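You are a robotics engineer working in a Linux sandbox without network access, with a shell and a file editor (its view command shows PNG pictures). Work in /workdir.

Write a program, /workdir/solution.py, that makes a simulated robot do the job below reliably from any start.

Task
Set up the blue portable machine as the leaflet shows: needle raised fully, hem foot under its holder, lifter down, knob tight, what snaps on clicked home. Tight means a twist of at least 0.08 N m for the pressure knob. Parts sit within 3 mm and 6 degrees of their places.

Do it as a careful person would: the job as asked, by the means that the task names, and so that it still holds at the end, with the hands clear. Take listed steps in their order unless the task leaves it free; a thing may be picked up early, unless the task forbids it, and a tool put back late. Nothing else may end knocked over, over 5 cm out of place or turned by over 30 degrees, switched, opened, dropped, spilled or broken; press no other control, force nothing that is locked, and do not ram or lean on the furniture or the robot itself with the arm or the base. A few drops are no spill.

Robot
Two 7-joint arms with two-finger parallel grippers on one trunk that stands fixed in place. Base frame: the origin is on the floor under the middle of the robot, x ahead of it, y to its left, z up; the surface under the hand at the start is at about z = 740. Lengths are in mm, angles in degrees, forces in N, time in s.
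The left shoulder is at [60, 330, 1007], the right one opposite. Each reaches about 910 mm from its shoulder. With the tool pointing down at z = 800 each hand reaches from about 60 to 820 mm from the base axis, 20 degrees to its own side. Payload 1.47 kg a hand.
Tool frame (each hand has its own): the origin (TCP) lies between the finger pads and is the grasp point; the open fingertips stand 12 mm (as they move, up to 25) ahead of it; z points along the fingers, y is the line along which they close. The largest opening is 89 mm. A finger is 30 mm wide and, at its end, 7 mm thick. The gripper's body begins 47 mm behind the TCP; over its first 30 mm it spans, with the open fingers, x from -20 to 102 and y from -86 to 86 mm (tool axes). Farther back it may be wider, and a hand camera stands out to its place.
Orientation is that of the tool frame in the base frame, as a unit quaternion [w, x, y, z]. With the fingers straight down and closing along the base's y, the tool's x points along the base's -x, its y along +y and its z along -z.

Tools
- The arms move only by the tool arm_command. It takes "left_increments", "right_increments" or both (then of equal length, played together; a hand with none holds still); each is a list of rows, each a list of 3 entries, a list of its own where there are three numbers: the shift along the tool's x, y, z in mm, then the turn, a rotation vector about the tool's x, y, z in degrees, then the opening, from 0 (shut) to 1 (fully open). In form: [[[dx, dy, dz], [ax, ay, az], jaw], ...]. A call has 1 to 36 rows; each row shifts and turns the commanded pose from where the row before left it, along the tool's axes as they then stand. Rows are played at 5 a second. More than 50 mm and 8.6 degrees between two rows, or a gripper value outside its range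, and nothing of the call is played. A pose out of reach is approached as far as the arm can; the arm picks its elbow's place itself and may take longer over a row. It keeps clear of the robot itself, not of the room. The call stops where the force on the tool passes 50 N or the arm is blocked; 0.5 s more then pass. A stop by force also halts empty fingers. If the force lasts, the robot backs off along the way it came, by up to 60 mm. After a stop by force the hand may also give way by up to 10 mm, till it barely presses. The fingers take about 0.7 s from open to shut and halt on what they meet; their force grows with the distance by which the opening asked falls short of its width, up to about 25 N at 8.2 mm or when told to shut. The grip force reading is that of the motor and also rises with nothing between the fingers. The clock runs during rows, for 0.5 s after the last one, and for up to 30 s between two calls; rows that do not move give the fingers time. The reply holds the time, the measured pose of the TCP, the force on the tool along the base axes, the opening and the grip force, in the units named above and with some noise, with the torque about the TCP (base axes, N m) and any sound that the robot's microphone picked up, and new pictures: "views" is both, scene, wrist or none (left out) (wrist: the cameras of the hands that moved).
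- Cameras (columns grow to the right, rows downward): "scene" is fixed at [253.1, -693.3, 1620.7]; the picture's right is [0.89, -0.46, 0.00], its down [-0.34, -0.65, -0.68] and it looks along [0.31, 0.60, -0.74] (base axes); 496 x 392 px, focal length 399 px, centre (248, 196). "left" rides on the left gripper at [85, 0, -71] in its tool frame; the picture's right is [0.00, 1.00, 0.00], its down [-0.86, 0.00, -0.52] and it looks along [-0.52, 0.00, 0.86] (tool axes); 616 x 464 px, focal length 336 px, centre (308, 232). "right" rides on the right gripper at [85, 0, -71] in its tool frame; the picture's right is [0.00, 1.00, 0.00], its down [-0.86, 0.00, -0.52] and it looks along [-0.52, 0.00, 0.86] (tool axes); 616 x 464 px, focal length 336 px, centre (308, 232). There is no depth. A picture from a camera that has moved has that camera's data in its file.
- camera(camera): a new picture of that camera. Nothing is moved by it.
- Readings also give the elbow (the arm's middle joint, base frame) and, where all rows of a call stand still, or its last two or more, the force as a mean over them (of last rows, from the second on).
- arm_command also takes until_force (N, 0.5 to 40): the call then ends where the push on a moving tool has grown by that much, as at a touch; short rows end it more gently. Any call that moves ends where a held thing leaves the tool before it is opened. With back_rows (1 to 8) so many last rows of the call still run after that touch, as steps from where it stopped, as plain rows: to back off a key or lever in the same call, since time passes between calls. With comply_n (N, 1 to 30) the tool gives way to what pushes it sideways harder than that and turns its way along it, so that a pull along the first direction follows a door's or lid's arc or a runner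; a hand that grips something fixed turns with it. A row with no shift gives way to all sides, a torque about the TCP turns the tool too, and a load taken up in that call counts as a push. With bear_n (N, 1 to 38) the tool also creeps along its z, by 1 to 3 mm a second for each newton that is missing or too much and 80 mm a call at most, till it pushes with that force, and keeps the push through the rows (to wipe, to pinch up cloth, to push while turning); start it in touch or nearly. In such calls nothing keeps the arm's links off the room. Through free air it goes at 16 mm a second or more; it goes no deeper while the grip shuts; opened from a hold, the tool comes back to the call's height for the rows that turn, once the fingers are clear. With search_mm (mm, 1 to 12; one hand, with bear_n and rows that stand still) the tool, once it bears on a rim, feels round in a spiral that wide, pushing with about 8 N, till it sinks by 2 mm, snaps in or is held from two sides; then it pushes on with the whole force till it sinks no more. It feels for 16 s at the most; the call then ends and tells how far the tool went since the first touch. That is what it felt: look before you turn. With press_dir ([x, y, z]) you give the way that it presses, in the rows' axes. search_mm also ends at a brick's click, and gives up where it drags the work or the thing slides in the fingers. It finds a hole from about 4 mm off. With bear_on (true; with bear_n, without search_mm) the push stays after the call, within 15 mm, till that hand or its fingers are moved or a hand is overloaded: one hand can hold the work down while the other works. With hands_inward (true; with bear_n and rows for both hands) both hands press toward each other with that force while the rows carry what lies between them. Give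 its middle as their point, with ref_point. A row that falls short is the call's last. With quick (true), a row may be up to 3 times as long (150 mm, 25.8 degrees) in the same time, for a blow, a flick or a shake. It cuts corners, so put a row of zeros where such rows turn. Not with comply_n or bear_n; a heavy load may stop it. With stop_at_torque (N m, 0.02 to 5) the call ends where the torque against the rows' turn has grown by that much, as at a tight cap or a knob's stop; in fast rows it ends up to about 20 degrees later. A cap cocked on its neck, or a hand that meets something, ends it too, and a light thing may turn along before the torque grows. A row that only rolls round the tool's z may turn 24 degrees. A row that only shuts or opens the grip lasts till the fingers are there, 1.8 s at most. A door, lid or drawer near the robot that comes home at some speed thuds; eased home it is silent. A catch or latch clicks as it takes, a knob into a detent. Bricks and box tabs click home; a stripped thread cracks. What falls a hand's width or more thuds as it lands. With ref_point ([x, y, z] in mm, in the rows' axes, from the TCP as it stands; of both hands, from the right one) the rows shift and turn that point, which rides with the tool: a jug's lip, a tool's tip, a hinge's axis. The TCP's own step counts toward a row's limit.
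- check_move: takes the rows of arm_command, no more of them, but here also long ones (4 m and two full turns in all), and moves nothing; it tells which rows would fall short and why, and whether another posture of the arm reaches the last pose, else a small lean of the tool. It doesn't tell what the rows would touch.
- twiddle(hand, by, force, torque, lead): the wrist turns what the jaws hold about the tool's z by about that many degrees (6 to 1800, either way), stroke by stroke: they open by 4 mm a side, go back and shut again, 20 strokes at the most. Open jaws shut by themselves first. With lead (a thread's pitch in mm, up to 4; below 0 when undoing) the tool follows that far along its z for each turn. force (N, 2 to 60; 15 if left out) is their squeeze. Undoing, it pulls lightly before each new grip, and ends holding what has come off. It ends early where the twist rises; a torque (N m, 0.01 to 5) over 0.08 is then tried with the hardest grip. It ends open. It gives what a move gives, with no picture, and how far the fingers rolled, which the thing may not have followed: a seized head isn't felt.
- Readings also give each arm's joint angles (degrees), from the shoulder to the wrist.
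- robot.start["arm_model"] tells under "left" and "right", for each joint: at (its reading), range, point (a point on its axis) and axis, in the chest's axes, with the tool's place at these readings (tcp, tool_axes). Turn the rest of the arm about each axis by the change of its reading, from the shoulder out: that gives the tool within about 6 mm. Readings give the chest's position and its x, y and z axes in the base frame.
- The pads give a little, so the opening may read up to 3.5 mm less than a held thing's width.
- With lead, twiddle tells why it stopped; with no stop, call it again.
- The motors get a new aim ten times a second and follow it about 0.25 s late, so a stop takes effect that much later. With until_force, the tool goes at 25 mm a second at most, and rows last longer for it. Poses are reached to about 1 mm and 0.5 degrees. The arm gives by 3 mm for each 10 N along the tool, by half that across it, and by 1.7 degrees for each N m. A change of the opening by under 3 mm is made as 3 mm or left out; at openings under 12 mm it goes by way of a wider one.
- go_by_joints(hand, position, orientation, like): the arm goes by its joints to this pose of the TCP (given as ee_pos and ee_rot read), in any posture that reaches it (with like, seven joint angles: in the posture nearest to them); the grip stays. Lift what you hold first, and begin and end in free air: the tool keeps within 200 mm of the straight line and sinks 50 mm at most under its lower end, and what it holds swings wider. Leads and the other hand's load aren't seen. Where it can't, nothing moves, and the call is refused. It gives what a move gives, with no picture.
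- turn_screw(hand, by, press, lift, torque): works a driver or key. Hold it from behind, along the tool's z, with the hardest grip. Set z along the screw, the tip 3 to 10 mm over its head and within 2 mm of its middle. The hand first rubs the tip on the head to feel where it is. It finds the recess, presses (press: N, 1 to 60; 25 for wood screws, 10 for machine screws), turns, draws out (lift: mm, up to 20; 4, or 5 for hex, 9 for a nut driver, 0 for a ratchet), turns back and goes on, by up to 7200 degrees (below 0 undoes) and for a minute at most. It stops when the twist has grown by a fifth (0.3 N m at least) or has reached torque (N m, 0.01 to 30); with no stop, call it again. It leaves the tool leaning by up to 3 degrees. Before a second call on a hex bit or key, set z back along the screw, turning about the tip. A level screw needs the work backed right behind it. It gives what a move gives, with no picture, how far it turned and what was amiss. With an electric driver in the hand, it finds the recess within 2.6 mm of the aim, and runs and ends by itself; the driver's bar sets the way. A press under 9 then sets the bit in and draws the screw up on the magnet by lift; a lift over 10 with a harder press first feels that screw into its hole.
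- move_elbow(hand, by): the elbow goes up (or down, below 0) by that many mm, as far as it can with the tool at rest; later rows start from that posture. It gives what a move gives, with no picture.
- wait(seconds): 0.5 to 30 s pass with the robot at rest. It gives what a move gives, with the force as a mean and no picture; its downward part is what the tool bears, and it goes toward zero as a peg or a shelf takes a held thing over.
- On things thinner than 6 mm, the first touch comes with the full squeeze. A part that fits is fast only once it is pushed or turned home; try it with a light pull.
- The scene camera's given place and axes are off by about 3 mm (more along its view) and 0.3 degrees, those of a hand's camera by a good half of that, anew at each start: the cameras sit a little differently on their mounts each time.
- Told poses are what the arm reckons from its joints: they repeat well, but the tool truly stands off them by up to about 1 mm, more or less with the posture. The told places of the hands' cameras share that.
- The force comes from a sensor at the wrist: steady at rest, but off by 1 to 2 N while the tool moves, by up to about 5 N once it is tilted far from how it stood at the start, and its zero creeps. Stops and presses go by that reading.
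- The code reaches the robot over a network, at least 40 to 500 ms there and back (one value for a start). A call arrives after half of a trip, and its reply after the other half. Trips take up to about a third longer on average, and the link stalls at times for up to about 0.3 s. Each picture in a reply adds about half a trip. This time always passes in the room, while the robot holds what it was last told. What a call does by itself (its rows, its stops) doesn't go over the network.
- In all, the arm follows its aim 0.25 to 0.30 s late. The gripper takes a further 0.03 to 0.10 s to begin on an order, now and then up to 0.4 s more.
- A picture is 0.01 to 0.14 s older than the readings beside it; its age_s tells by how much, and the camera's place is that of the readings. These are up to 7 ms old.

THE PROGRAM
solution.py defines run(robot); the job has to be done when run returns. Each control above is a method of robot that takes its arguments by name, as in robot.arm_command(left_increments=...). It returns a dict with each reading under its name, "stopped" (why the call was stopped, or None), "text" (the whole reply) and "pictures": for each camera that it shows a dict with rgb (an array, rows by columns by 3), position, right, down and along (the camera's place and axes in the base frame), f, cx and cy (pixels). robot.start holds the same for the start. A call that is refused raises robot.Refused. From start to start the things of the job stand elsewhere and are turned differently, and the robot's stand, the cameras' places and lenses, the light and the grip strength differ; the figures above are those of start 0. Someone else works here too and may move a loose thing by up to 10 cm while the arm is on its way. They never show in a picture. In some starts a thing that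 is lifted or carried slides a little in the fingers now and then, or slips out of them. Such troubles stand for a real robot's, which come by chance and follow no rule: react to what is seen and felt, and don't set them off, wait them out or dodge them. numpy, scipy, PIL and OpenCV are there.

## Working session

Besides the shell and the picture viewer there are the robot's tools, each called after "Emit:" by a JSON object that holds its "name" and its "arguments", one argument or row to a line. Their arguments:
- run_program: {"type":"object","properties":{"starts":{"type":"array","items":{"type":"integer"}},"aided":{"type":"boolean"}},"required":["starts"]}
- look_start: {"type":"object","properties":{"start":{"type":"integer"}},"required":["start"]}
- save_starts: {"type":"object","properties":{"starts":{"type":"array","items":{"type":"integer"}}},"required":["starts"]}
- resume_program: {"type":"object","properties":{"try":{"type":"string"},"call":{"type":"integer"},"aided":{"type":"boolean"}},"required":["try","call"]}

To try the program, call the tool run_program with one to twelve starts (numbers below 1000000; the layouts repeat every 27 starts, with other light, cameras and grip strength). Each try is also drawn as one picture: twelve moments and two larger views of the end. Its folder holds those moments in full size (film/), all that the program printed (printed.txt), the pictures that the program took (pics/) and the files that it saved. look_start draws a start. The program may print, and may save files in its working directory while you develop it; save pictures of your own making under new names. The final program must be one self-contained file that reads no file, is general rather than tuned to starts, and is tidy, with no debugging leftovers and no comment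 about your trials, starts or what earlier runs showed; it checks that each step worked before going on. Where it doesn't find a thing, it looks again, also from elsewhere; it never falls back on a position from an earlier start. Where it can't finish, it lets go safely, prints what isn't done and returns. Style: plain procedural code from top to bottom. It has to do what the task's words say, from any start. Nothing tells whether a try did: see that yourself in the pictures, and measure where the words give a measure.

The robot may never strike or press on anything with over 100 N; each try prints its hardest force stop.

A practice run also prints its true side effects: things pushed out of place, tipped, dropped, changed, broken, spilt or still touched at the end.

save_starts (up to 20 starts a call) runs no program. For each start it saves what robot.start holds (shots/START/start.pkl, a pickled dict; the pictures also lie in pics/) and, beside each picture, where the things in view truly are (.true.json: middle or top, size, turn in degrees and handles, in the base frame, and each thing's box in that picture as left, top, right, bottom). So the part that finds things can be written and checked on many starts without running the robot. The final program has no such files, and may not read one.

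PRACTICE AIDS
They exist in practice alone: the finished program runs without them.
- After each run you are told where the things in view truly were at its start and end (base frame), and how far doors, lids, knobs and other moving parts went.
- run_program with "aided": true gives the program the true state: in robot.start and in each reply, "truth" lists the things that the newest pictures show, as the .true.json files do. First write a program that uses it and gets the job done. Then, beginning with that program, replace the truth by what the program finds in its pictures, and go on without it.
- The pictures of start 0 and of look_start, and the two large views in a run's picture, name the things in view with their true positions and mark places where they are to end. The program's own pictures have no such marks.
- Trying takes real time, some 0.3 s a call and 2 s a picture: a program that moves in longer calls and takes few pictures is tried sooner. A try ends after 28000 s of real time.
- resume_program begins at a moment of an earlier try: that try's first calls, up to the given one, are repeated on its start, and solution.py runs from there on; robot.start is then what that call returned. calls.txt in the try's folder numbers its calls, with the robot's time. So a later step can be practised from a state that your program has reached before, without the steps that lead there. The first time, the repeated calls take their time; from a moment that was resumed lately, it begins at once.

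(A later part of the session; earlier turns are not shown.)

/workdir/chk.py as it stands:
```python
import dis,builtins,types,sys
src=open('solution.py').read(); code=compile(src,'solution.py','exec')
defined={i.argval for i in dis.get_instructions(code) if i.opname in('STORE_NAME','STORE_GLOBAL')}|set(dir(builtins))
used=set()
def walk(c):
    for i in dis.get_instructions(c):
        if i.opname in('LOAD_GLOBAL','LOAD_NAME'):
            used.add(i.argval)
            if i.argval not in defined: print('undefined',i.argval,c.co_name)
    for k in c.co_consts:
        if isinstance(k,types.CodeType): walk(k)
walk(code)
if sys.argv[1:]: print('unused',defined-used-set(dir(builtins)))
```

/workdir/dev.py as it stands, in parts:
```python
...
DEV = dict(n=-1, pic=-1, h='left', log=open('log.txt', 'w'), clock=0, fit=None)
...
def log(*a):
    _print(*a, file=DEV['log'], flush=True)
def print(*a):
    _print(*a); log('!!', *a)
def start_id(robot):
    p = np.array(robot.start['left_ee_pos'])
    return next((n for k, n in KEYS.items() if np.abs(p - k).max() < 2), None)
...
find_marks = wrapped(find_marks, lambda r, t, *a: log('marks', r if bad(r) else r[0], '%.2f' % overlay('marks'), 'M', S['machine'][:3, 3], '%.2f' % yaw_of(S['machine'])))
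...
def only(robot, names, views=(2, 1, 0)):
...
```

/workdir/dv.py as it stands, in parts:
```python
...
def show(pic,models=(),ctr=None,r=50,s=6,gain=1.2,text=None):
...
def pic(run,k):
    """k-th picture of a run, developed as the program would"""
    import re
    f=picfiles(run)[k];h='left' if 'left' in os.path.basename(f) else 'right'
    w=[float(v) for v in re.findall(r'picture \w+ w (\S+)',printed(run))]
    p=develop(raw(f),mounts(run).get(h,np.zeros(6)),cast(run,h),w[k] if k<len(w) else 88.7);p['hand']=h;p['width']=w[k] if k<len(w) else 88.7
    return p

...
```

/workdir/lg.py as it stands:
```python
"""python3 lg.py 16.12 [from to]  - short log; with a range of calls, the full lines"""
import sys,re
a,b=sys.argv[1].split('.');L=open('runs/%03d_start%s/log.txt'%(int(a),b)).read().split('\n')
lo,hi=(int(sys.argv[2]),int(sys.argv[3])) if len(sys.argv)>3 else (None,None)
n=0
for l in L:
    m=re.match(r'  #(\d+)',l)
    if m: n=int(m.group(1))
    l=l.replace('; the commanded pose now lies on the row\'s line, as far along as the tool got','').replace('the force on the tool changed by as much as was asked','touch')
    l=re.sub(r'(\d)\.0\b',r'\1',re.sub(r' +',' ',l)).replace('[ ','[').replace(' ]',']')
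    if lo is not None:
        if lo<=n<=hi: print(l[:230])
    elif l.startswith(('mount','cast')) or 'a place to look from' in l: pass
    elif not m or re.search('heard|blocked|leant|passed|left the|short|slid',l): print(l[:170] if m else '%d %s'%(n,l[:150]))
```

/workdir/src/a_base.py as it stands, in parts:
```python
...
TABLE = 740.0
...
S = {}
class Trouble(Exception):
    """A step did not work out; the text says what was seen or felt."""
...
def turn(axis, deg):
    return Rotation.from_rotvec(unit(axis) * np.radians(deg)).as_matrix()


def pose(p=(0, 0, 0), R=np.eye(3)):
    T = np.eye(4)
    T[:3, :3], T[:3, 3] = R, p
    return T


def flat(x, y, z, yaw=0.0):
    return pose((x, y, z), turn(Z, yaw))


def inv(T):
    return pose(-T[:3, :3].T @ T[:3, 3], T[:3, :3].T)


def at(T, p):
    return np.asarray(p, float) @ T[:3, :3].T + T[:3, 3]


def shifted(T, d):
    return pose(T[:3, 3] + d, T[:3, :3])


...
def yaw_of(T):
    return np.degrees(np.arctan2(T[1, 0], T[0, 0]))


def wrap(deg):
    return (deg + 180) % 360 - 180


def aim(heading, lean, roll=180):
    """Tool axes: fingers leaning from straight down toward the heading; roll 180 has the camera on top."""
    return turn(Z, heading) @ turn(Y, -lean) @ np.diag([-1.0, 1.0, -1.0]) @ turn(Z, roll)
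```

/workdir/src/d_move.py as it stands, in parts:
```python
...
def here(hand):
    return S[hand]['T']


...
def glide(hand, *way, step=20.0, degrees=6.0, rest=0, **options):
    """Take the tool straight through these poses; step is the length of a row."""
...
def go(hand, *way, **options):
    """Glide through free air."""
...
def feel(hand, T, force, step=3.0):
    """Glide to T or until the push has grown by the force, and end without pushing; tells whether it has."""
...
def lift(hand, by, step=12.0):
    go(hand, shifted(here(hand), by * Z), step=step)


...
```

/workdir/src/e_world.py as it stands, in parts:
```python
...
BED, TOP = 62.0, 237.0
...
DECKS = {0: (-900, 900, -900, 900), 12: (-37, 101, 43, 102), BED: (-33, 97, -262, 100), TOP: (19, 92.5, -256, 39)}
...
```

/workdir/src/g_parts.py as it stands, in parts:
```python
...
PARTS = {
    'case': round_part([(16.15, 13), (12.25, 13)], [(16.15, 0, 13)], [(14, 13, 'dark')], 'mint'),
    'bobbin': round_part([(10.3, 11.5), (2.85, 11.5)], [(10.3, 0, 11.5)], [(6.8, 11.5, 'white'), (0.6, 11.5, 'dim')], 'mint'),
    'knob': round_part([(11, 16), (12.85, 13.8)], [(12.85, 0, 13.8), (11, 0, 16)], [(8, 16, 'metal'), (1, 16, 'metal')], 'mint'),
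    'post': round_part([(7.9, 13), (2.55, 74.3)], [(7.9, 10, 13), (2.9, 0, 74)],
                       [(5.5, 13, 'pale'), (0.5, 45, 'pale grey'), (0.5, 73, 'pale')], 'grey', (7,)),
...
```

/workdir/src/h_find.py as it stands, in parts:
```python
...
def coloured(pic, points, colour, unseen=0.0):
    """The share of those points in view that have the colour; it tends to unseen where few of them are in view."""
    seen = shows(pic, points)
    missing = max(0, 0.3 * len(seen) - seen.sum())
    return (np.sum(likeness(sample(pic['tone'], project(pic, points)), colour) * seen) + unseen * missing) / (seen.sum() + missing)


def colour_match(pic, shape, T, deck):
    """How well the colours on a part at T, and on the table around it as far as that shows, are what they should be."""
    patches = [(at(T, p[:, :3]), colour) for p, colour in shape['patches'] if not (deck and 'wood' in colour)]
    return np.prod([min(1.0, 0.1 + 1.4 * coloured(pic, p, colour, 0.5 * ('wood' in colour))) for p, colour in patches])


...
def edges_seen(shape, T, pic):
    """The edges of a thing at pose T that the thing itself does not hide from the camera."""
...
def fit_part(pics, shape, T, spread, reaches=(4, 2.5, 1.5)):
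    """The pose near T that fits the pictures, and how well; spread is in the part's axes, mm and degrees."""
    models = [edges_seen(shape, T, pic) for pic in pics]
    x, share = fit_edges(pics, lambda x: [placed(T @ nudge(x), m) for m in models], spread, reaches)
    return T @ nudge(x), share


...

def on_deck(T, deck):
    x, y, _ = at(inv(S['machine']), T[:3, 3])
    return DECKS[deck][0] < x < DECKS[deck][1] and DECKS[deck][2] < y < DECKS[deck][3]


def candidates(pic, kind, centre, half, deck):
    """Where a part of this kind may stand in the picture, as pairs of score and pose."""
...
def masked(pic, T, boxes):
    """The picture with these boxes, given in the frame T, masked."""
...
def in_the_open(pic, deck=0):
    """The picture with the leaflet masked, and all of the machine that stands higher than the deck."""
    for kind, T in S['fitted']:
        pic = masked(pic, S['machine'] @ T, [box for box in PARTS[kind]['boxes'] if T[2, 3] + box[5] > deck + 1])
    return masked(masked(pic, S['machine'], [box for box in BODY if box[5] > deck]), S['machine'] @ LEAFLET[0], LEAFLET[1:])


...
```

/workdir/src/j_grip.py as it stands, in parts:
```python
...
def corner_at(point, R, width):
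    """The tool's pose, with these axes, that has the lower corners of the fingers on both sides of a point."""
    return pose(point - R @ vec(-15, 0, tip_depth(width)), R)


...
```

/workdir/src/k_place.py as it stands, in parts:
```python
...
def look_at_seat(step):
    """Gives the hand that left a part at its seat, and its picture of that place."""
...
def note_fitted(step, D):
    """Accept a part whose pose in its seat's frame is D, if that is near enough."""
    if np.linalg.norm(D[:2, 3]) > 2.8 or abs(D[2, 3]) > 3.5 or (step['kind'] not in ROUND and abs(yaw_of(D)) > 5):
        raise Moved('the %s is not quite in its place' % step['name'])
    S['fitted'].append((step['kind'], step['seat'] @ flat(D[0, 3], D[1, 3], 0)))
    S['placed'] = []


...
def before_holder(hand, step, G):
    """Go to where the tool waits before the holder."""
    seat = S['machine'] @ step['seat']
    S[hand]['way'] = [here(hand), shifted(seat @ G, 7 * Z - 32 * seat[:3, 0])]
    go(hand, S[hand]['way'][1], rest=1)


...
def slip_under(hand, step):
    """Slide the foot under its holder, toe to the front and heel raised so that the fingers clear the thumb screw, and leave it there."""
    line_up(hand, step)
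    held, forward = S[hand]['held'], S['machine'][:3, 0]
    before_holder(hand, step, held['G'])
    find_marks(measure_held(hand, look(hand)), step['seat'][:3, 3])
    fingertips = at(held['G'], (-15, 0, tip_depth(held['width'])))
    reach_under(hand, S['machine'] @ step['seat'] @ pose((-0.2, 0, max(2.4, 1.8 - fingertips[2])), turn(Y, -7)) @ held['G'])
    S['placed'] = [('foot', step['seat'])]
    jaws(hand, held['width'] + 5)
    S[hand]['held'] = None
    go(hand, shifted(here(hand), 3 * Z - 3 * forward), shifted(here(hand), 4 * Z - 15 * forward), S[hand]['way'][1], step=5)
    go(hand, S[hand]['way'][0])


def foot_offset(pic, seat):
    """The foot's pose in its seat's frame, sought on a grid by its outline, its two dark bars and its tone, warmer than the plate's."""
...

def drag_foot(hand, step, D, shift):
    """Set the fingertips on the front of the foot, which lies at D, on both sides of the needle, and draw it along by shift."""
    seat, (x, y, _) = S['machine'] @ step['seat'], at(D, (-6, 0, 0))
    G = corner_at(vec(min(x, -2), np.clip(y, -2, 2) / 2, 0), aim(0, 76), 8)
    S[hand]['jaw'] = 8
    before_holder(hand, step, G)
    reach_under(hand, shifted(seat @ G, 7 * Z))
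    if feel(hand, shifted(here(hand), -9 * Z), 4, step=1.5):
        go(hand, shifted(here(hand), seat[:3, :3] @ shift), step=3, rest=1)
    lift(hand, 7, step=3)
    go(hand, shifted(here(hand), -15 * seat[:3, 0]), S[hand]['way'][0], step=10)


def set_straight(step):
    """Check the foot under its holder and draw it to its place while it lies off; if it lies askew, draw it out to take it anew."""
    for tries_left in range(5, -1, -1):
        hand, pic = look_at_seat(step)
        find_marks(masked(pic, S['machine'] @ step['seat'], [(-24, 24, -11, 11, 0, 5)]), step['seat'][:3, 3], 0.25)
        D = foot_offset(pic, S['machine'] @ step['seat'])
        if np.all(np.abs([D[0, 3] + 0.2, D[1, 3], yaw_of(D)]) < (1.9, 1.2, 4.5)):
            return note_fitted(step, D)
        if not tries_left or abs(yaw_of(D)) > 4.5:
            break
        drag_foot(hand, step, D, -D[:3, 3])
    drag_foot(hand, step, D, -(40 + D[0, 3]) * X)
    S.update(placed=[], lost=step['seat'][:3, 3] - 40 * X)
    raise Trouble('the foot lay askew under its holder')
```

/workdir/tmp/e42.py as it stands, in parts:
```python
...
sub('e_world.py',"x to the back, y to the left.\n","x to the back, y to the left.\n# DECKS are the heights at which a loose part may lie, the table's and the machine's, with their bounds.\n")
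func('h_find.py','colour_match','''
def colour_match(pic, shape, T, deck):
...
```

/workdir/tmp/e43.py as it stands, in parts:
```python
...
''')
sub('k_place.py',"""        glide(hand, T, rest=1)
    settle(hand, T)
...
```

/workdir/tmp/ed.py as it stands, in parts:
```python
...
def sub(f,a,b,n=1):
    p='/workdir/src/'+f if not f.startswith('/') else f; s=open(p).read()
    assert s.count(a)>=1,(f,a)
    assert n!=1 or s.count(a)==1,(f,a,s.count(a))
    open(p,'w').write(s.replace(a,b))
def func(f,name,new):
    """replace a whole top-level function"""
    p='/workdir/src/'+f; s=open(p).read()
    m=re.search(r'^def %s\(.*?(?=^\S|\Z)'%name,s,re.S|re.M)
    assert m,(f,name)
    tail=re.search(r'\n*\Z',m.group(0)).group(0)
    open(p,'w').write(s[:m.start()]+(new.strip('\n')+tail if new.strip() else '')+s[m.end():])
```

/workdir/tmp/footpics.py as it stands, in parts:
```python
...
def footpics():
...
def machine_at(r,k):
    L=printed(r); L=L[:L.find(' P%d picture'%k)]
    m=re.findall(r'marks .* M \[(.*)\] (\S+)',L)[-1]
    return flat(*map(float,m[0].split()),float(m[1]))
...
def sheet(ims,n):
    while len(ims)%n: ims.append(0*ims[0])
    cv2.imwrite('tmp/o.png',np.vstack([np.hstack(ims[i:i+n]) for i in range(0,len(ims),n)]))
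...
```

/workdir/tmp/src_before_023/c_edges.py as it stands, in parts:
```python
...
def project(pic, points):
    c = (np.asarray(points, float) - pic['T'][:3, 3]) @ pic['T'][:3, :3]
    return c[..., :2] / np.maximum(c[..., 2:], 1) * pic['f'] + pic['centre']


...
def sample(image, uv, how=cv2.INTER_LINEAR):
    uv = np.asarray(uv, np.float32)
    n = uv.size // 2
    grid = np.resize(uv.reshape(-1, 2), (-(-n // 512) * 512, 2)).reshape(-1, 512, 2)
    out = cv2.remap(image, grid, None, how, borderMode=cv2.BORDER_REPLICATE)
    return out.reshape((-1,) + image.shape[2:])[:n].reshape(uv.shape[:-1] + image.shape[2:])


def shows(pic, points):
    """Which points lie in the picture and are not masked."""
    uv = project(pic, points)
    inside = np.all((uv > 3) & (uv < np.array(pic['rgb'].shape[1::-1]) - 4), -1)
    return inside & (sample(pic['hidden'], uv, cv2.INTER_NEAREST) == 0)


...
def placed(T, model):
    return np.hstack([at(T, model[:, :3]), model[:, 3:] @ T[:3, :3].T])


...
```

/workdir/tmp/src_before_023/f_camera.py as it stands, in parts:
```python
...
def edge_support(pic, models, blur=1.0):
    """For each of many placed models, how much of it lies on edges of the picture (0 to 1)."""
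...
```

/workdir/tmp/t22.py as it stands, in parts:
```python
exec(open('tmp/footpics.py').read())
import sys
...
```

View /workdir/tmp/o.png

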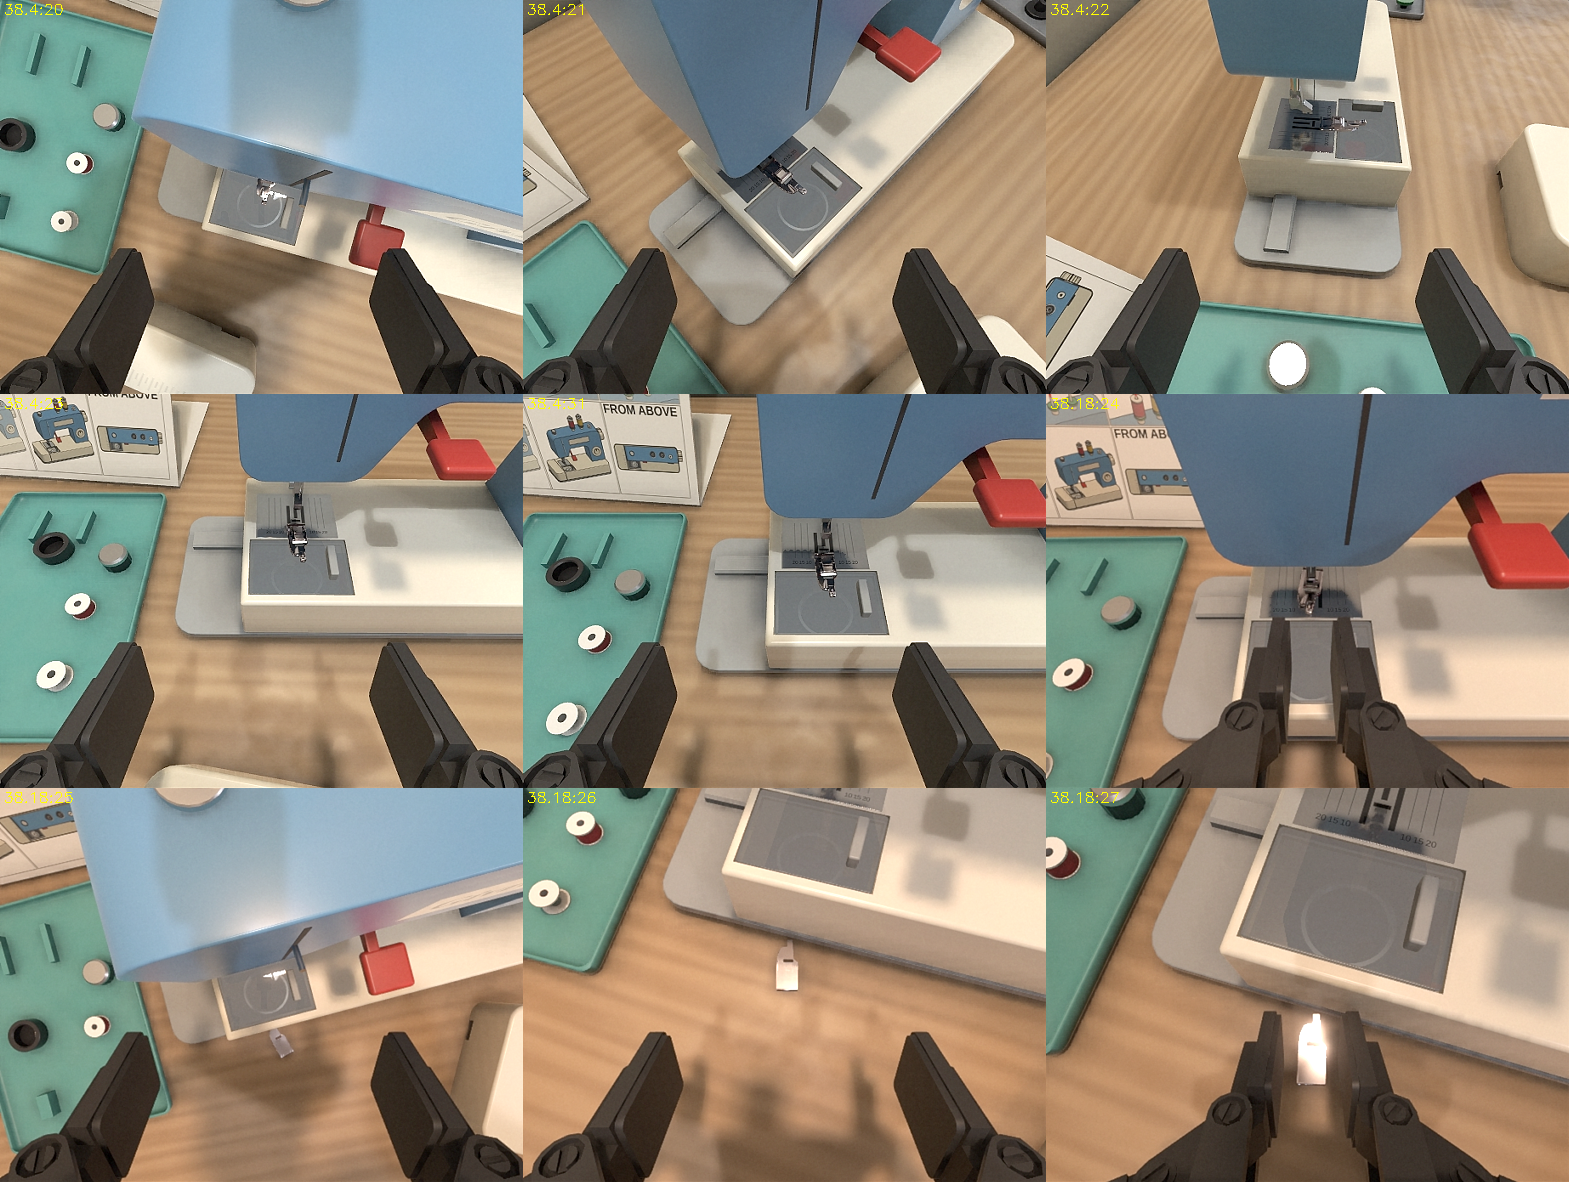

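```bash
cd /workdir; python3 - <<'E'
for s in (18,4):
    L=open('/workdir/runs/038_start%d/log.txt'%s).read()
    i=L.find('foot offset'); print('\n'.join(l[:130] for l in L[i:].split('\n')[:13]))
E
cat > tmp/t23.py <<'E'
exec(open('tmp/footpics.py').read())
r='38.4'; M=machine_at(r,20)
S.update(machine=M,fitted=[('cover',flat(0,0,58.5))],things=[],trays=[])
P=flat(612.5,34.3,TABLE+BED,3)
ims=[]
for k in (21,22,23,24,26,31,33,38,45,54):
    p=pic(r,k); q=in_the_open(p,BED)
    T,share=fit_part([q],PARTS['foot'],P,(2,2,0.5,.01,.01,3),(3,2,1.5))
    sup=edge_support(q,placed(T,edges_seen(PARTS['foot'],T,q)))
    pts=at(T,np.array([(x,y,2) for x in range(-8,17) for y in range(-3,7)]))
    t=sample(p['tone'],project(p,pts))
    print(k,'share %.2f sup %.2f col %.2f'%(share,sup,colour_match(q,PARTS['foot'],T,BED)),'tone',t.mean(0),t.std(0),'shows %.2f'%shows(q,pts).mean(), 'dist %d'%np.linalg.norm(p['T'][:3,3]-P[:3,3]))
    ims.append(show(p,[placed(T,PARTS['foot']['edges'])[::3]],ctr=project(p,P[:3,3]),r=40,s=3.5,text=k))
sheet(ims,5)
E
python3 tmp/t23.py
```

```text
foot offset [-1.  0.  0.  0.  0. -6.]
  #164 t252 r [631. -15. 830.] F [-0.2  0.2  0.2] tz -0.01 w 7.2  
  #165 t254 r [650.  -15.4 829.6] F [-0.2  0.3  0.1] tz 0.00 w 7.2  
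  #166 t257 r [662.2 -14.1 830.5] F [0.2 0.1 0.3] tz 0.00 w 7.2 until_force=3 
  #167 t258 r [662.7 -14.6 829.9] F [-0.2  0.   0.3] tz -0.01 w 7.2  
  #168 t260 r [663.1 -14.2 824.7] F [0.1 0.5 0.9] tz 0.01 w 7.2 until_force=4 stopped in row 7 (right hand): the force on the tool
  #169 t264 r [623.7 -14.3 825.1] F [-0.2  0.2  0.3] tz -0.00 w 7.2  
  #170 t265 r [623.7 -14.7 831.6] F [-0.2  0.  -0.4] tz 0.00 w 7.2  
  #171 t267 r [611.4 -15.3 849.1] F [ 0.   0.3 -0.1] tz -0.00 w 7.2  
!! Trying again: the foot lay askew under its holder
  #172 t269 r [533.6 -60.2 889.6] F [-0.4 -0.1  0.1] tz 0.01 w 7.2 travel 
  #173 t271 r [555.8 123.4 891.1] F [-0.1  0.1 -0.2] tz -0.01 w 7.2  heard: thud
  #174 t274 r [614.9  -5.6 935.5] F [-0.5  0.4  0.1] tz -0.00 w 7.2  
foot offset [ 0. -2.  0.  0.  0. 10.]
  #131 t180 r [580.   34.1 829.9] F [0.1 0.6 0.5] tz -0.03 w 7.7  
  #132 t181 r [602.2  33.3 829.8] F [0.1 0.8 0.4] tz -0.03 w 7.7  
  #133 t183 r [612.3  34.6 829.4] F [0.2 0.8 0.5] tz -0.03 w 7.7 until_force=3 
  #134 t184 r [612.9  34.1 829.9] F [0.3 0.8 0.6] tz -0.04 w 7.7  
  #135 t187 r [613.2  34.7 823.7] F [0.5 0.5 1.5] tz -0.03 w 7.7 until_force=4 stopped in row 7 (right hand): the force on the too
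  #136 t190 r [572.6  34.1 823.1] F [0.2 0.7 0.8] tz -0.03 w 7.7  
  #137 t192 r [572.2  33.6 830.5] F [-0.1  0.8  0.6] tz -0.04 w 7.7  
  #138 t193 r [563.7  36.2 848.7] F [0.1 0.7 0.4] tz -0.03 w 7.7  
!! Trying again: the foot lay askew under its holder
  #139 t194 r [490.8 -16.4 888.8] F [0.3 0.5 0.6] tz -0.03 w 7.7 travel 
  #140 t198 r [ 440.4 -313.9 1129.6] F [0.5 0.4 0.4] tz 0.00 w 7.7  
  #141 t200 l [488.   71.9 976.1] F [-0.2  0.1 -0.4] tz -0.02 w 12.2 travel 
21 share 0.74 sup 0.63 col 0.47 tone [ 0.06 -0.01 -0.87] [0.1  0.11 0.73] shows 1.00 dist 213
22 share 0.79 sup 0.36 col 0.66 tone [ 0.08 -0.03 -0.56] [0.1  0.08 0.48] shows 1.00 dist 243
23 share 0.72 sup 0.59 col 0.39 tone [ 0.08 -0.06 -0.65] [0.08 0.06 0.64] shows 1.00 dist 223
24 share 0.71 sup 0.50 col 0.68 tone [ 0.15 -0.1  -0.52] [0.05 0.03 0.4 ] shows 1.00 dist 225
26 share 0.74 sup 0.54 col 0.54 tone [ 0.08 -0.07 -0.43] [0.05 0.05 0.63] shows 1.00 dist 216
31 share 0.66 sup 0.60 col 0.48 tone [ 0.07 -0.05 -0.79] [0.08 0.08 0.75] shows 1.00 dist 206
33 share 0.75 sup 0.57 col 0.30 tone [ 0.26 -0.06 -0.59] [0.13 0.05 0.47] shows 1.00 dist 214
38 share 0.76 sup 0.59 col 0.43 tone [ 0.12 -0.07 -0.65] [0.07 0.07 0.53] shows 1.00 dist 207
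45 share 0.76 sup 0.56 col 0.25 tone [ 0.29 -0.05 -0.55] [0.16 0.06 0.44] shows 1.00 dist 220
54 share 0.78 sup 0.57 col 0.71 tone [ 0.13 -0.08 -0.48] [0.06 0.06 0.47] shows 1.00 dist 213
```

View /workdir/tmp/o.png

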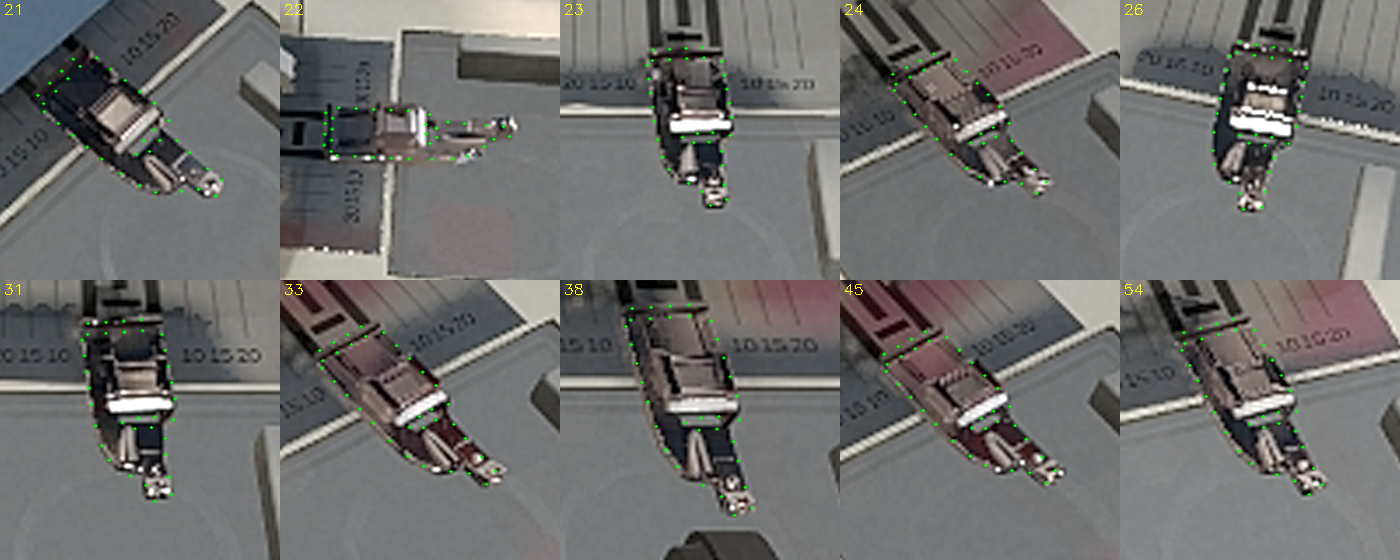

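```bash
cd /workdir; cat > tmp/t24.py <<'E'
exec(open('tmp/footpics.py').read())
import dv
def glitter(pic, T):
    out=[]
    for xs,ys in ((range(-10,-2),range(-2,5)),(range(0,9),range(-5,7)),(range(9,17),range(-5,7))):
        p = np.array([(x, y, 2) for x in xs for y in ys])
        shade = np.array([sample(pic['tone'], project(pic, at(T, p + d)))[:, 2] for d in (1.5*X, -1.5*X, 1.5*Y, -1.5*Y)])
        out.append(np.mean(np.tanh(np.ptp(shade,axis=0)/0.4)))
    return np.array(out)
def cm(pic, shape, T, deck): return min(1,1.6*np.prod(glitter(pic,T))**(1/3))*shows(pic,at(T,shape['edges'][:,:3])).mean()
dv.colour_match=cm
def test(r,ks,M,true):
    S.update(machine=M,fitted=[('cover',flat(0,0,58.5))],things=[],trays=[])
    for k in ks:
        p=pic(r,k); q=in_the_open(p,BED)
        c=sorted(dv.candidates(q,'foot',at(M,(10,10,BED)),230,BED),key=lambda c:-c[0])
        print(r,k,' '.join('%s%.2f(%d,%d|%d)%s'%('*' if true and np.linalg.norm(T[:2,3]-true[:2])<3 and abs(wrap(yaw_of(T)-true[2]))<8 else '',s,*at(inv(M),T[:3,3])[:2],yaw_of(T),glitter(q,T).round(1)) for s,T in c[:3]))
test('38.4',(21,22,23,24,26,31,33,38,45,54),machine_at('38.4',20),(612.5,34.3,3))
test('38.2',(21,22,23),machine_at('38.2',20),(635.5,-15,4))
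test('38.18',(26,27),machine_at('38.18',25),None)
E
python3 tmp/t24.py; python3 lg.py 34.31 | grep -E "P[0-9]+|!!|notice" | tail -32 | cut -c1-110
```

```text
38.4 21 *0.73(21,-1|4)[1.  0.9 0.7] 0.56(-14,43|-178)[0.7 0.7 0.7] 0.18(18,-17|-96)[0.3 0.3 0.3]
38.4 22 0.46(34,14|90)[0.7 0.4 0.3] 0.34(32,-11|-86)[0.8 0.4 0.3] 0.24(-12,36|179)[0.2 0.3 0.6]
38.4 23 *0.59(22,0|4)[1.  0.9 0.9] 0.57(30,13|-87)[0.5 0.7 0.8] 0.35(32,24|88)[0.5 0.6 0.3]
38.4 24 *0.62(21,-1|4)[0.8 0.9 0.7] 0.38(34,14|91)[0.6 0.4 0.2] 0.21(-26,51|-175)[0.3 0.3 0.3]
38.4 26 *0.68(21,0|2)[1.  0.9 0.8] 0.58(30,13|-87)[0.5 0.6 0.9] 0.46(32,-22|88)[0.6 0.5 0.6]
38.4 31 *0.74(21,0|4)[1.  0.9 0.9] 0.43(35,13|90)[0.9 0.4 0.3] 0.22(3,47|8)[0.3 0.3 0.5]
38.4 33 *0.66(20,-1|5)[1.  0.9 0.8] 0.37(34,14|91)[0.7 0.3 0.2] 0.32(-27,42|90)[0.4 0.4 0.4]
38.4 38 *0.64(21,0|3)[1.  0.9 0.8] 0.46(38,1|-176)[1.  0.8 0.9] 0.39(35,14|95)[0.8 0.4 0.2]
38.4 45 *0.65(20,-1|5)[1.  0.8 0.7] 0.35(34,14|91)[0.6 0.3 0.2] 0.29(-28,44|95)[0.4 0.3 0.4]
38.4 54 *0.68(21,-1|4)[1.  0.9 0.7] 0.39(34,14|90)[0.8 0.3 0.2] 0.25(-23,49|-176)[0.3 0.5 0.3]
38.2 21 0.44(19,18|98)[0.6 0.6 0.6] 0.42(6,-29|0)[0.6 0.8 0.6] 0.33(-5,26|179)[0.5 0.3 0.4]
38.2 22 0.46(20,18|94)[0.5 0.6 0.6] 0.43(20,23|95)[0.5 0.6 0.6] 0.40(1,25|3)[0.4 0.6 0.6]
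38.2 23 0.40(17,22|85)[0.4 0.4 0.7] 0.38(16,17|86)[0.5 0.4 0.5] 0.37(34,12|88)[0.7 0.3 0.2]
38.18 26 0.27(-16,33|179)[0.4 0.4 0.5] 0.21(0,58|-89)[0.3 0.4 0.4] 0.17(-9,71|8)[0.2 0.4 0.4]
38.18 27 0.52(43,1|-178)[0.9 0.9 0.5] 0.21(42,-13|177)[0.2 0.2 0.6] 0.17(-3,43|0)[0.2 0.3 0.4]
1449 notice 4.9s 
1453 notice 5.0s 
1458 notice 3.7s post(757,201,747|0 0.43) post(758,216,745|0 0.43)
1462 notice 3.4s 
1466 notice 5.1s 
1470 notice 5.0s 
1474 notice 5.7s 
1478 notice 5.3s 
1481 notice 5.4s 
1481 !! Trying again: the hem foot is not to be seen
1486 notice 4.8s 
1490 notice 4.3s 
1494 notice 4.4s 
1498 notice 4.0s 
1502 notice 3.2s 
1506 notice 2.7s 
1511 notice 3.9s 
1517 notice 4.2s 
1522 notice 4.3s 
1526 notice 4.0s 
1529 notice 3.8s 
1533 notice 5.2s 
1537 notice 4.7s 
1541 notice 5.2s 
1546 notice 4.0s post(761,237,746|0 0.45)
1550 notice 3.9s 
1555 notice 5.3s 
1560 notice 5.1s 
1564 notice 5.4s 
1568 notice 5.3s 
1571 notice 5.0s 
1571 !! Giving up: the hem foot is not to be seen. Not done: hem foot, lifter.
```

```bash
cd /workdir; grep -n "def between" -A8 src/b_arm.py; grep -n "def tip_depth" -A4 src/b_arm.py; python3 - <<'E'
import sys; sys.path.insert(0,'tmp')
from ed import *
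func('k_place.py','drag_foot','''
def drag_foot(hand, step, D, goal):
    """Bear with the shut fingertips on the front of the foot, clear of the needle, and draw it from the pose D to the goal."""
    seat = S['machine'] @ step['seat']
    G = corner_at(at(D, (-8 - max(0, D[0, 3]), 0.5, 0)), aim(np.clip(yaw_of(D) - yaw_of(goal), -10, 10) / 2, 78), 0)
    S[hand]['jaw'] = 0
    before_holder(hand, step, G)
    reach_under(hand, shifted(seat @ G, 7 * Z))
    feel(hand, shifted(here(hand), -8 * Z), 3, step=1.5)
    T = here(hand)
    glide(hand, T, T, T, seat @ goal @ inv(seat @ D) @ T, step=3, degrees=2, rest=2, bear_n=5, press_dir=(-Z @ T[:3, :3]).tolist())
    lift(hand, 7, step=3)
    go(hand, shifted(here(hand), -15 * seat[:3, 0]), S[hand]['way'][0], step=10)
''')
func('k_place.py','set_straight','''
def set_straight(step):
    """Check the foot under its holder and draw it to its place while it lies off; if that does not help, draw it out to take it anew."""
    for tries_left in range(5, -1, -1):
        hand, pic = look_at_seat(step)
        find_marks(masked(pic, S['machine'] @ step['seat'], [(-24, 24, -11, 11, 0, 5)]), step['seat'][:3, 3], 0.25)
        D = foot_offset(pic, S['machine'] @ step['seat'])
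        if np.all(np.abs([D[0, 3] + 0.2, D[1, 3], yaw_of(D)]) < (1.9, 1.2, 4.5)):
            return note_fitted(step, D)
        if not tries_left or abs(yaw_of(D)) > 13:
            break
        drag_foot(hand, step, D, np.eye(4))
    drag_foot(hand, step, D, flat(-38, 0, 0, yaw_of(D)))
    S.update(placed=[], lost=step['seat'][:3, 3] - 38 * X)
    raise Trouble('the foot lay askew under its holder')
''')
sub('k_place.py',"""    reach_under(hand, S['machine'] @ step['seat'] @ pose((-0.2, 0, max(2.4, 1.8 - fingertips[2])), turn(Y, -7)) @ held['G'])
    S['placed'] = [('foot', step['seat'])]
""","""    S['placed'] = [('foot', step['seat'])]
    reach_under(hand, S['machine'] @ step['seat'] @ pose((-0.2, 0, max(2.4, 1.8 - fingertips[2])), turn(Y, -7)) @ held['G'])
""")
func('h_find.py','colour_match','''
def glitter(pic, T):
    """How busy with mirror images a foot at T is in the calmest of its thirds, 0 to 1."""
    points = np.array([[(x + k, y, 2) for k in range(8) for y in range(-2 - 3 * (x >= 0), 6)][-64:] for x in (-10, 0, 9)])
    shades = [sample(pic['tone'], project(pic, at(T, points + 1.5 * d)))[..., 2] for d in (X, -X, Y, -Y)]
    return np.mean(np.tanh(np.ptp(shades, axis=0) / 0.4) * shows(pic, at(T, points)), 1).min()


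def colour_match(pic, kind, T, deck):
    """How well the colours on a part at T, and on the table around it as far as that shows, are what they should be."""
    if deck and kind == 'foot':
        return np.clip(3.3 * glitter(pic, T) - 1.3, 0, 1)
    patches = [(at(T, p[:, :3]), colour) for p, colour in PARTS[kind]['patches'] if not (deck and 'wood' in colour)]
    return np.prod([min(1.0, 0.1 + 1.4 * coloured(pic, p, colour, 0.5 * ('wood' in colour))) for p, colour in patches])
''')
sub('h_find.py',"points = np.array([[(x + k, y, 2) for k in range(8) for y in range(-2 - 3 * (x >= 0), 6)][-64:] for x in (-10, 0, 9)])",
 "points = np.array([[(x + k, y, 2) for k in range(8) for y in np.linspace(*across, 10)]\n                       for x, across in ((-10, (-2, 4)), (0, (-5, 6)), (9, (-5, 6)))])".replace('across','span'))
sub('h_find.py',"colour_match(pic, shape, T, deck)","colour_match(pic, kind, T, deck)",2)
func('h_find.py','on_deck','''
def on_deck(T, deck):
    """Whether T lies within the deck's bounds, and not on the feed slots, which look much like a foot."""
    x, y, _ = at(inv(S['machine']), T[:3, 3])
    return DECKS[deck][0] < x < DECKS[deck][1] and DECKS[deck][2] < y < DECKS[deck][3] and not (deck == BED and np.hypot(x - 46, y) < 13)
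''')
E
grep -n colour_match src/*.py; python3 - <<'E'
s=open('/workdir/tmp/t24.py').read()
i=s.index('def glitter'); j=s.index('def test')
s=s[:i]+s[j:].replace('glitter(q,T).round(1)','glitter(q,T).round(2)')
open('/workdir/tmp/t24.py','w').write(s)
E
python3 tmp/t24.py
cat > x12.py <<'E'

OFFS = [(0, 2.7, 0), (0, -2.7, 0), (-4.0, 0, 0), (0, -1.0, 10), (0, 1.0, -17), (0, 1, -10)]
STARTS = {1: 0, 2: 1, 10: 2, 4: 3, 6: 4, 18: 5}
_reach_under = reach_under
def reach_under(hand, T):
    seat = S['machine'] @ flat(46.2, 0, BED); x, y, a = DEV.pop('off', (0, 0, 0))
    _reach_under(hand, seat @ flat(x, y, 0, a) @ inv(seat) @ T)
def run(robot):
    global TRIES
    TRIES = 3
    DEV['off'] = OFFS[STARTS[start_id(robot)]]
    only(robot, ['hook cover'] * (DEV['off'][2] != 0) + ['raise_needle', 'hem foot', 'lower_lifter'], (0,))
E
python3 build.py dev.py x12.py; python3 chk.py
```

```text
72:def between(A, B, step, degrees):
73-    """Poses along the straight way from A to B, with B and without A."""
74-    rv = rotvec(A[:3, :3].T @ B[:3, :3])
75-    d = B[:3, 3] - A[:3, 3]
76-    n = int(max(np.linalg.norm(d) / step, np.linalg.norm(rv) / degrees)) + 1
77-    return [shifted(A @ nudge(np.r_[0, 0, 0, rv * k / n]), d * k / n) for k in range(1, n + 1)]
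78-
79-
80-def follow(hand, joints, T):
91:def tip_depth(width):
92-    """How far the fingertips stand ahead of the tool's origin at this opening."""
93-    return np.sqrt(55.0 ** 2 - (width / 2 - 8.9) ** 2) - 30.0
94-
95-
src/h_find.py:29:def colour_match(pic, kind, T, deck):
src/h_find.py:106:    for T in [T for T in places if colour_match(pic, kind, T, deck) > 0.2][:8]:
src/h_find.py:109:        out.append((np.sqrt(support * share) * colour_match(pic, kind, T, deck) * (0.8 if kind == 'knob' else 1), T))
38.4 21 *0.75(21,-1|4)0.74 0.47(-14,43|-178)0.65 0.38(-30,23|71)0.66
38.4 22 *0.59(19,-2|2)0.71 *0.56(21,-2|3)0.71 0.22(24,-13|-68)0.54
38.4 23 0.62(26,0|1)0.86 *0.59(22,0|4)0.86 0.47(30,2|-85)0.63
38.4 24 *0.56(21,-1|4)0.67 0.07(39,59|168)0.44
38.4 26 *0.68(21,0|2)0.81 0.27(32,-22|88)0.56 0.24(29,22|-81)0.55
38.4 31 *0.74(21,0|4)0.9 0.71(24,0|3)0.89 0.44(13,0|4)0.8
38.4 33 *0.66(20,-1|5)0.76 0.13(30,-10|-86)0.48 0.11(27,-11|-76)0.46
38.4 38 *0.66(21,0|3)0.77 0.16(30,-12|-89)0.5
38.4 45 *0.56(20,-1|5)0.65 0.23(25,-11|-86)0.52
38.4 54 *0.67(21,-1|4)0.7 0.66(23,-1|4)0.73
38.2 21 0.38(5,13|91)0.63 0.36(-6,36|-171)0.64 0.29(14,14|100)0.6
38.2 22 0.43(13,15|91)0.63 0.29(14,16|98)0.58 0.25(5,15|91)0.58
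38.2 23 0.28(7,14|87)0.56 0.24(30,-6|-81)0.55 0.21(-5,36|-172)0.58
38.18 26 
38.18 27 0.18(-5,73|177)0.55 0.15(29,10|-72)0.55
```

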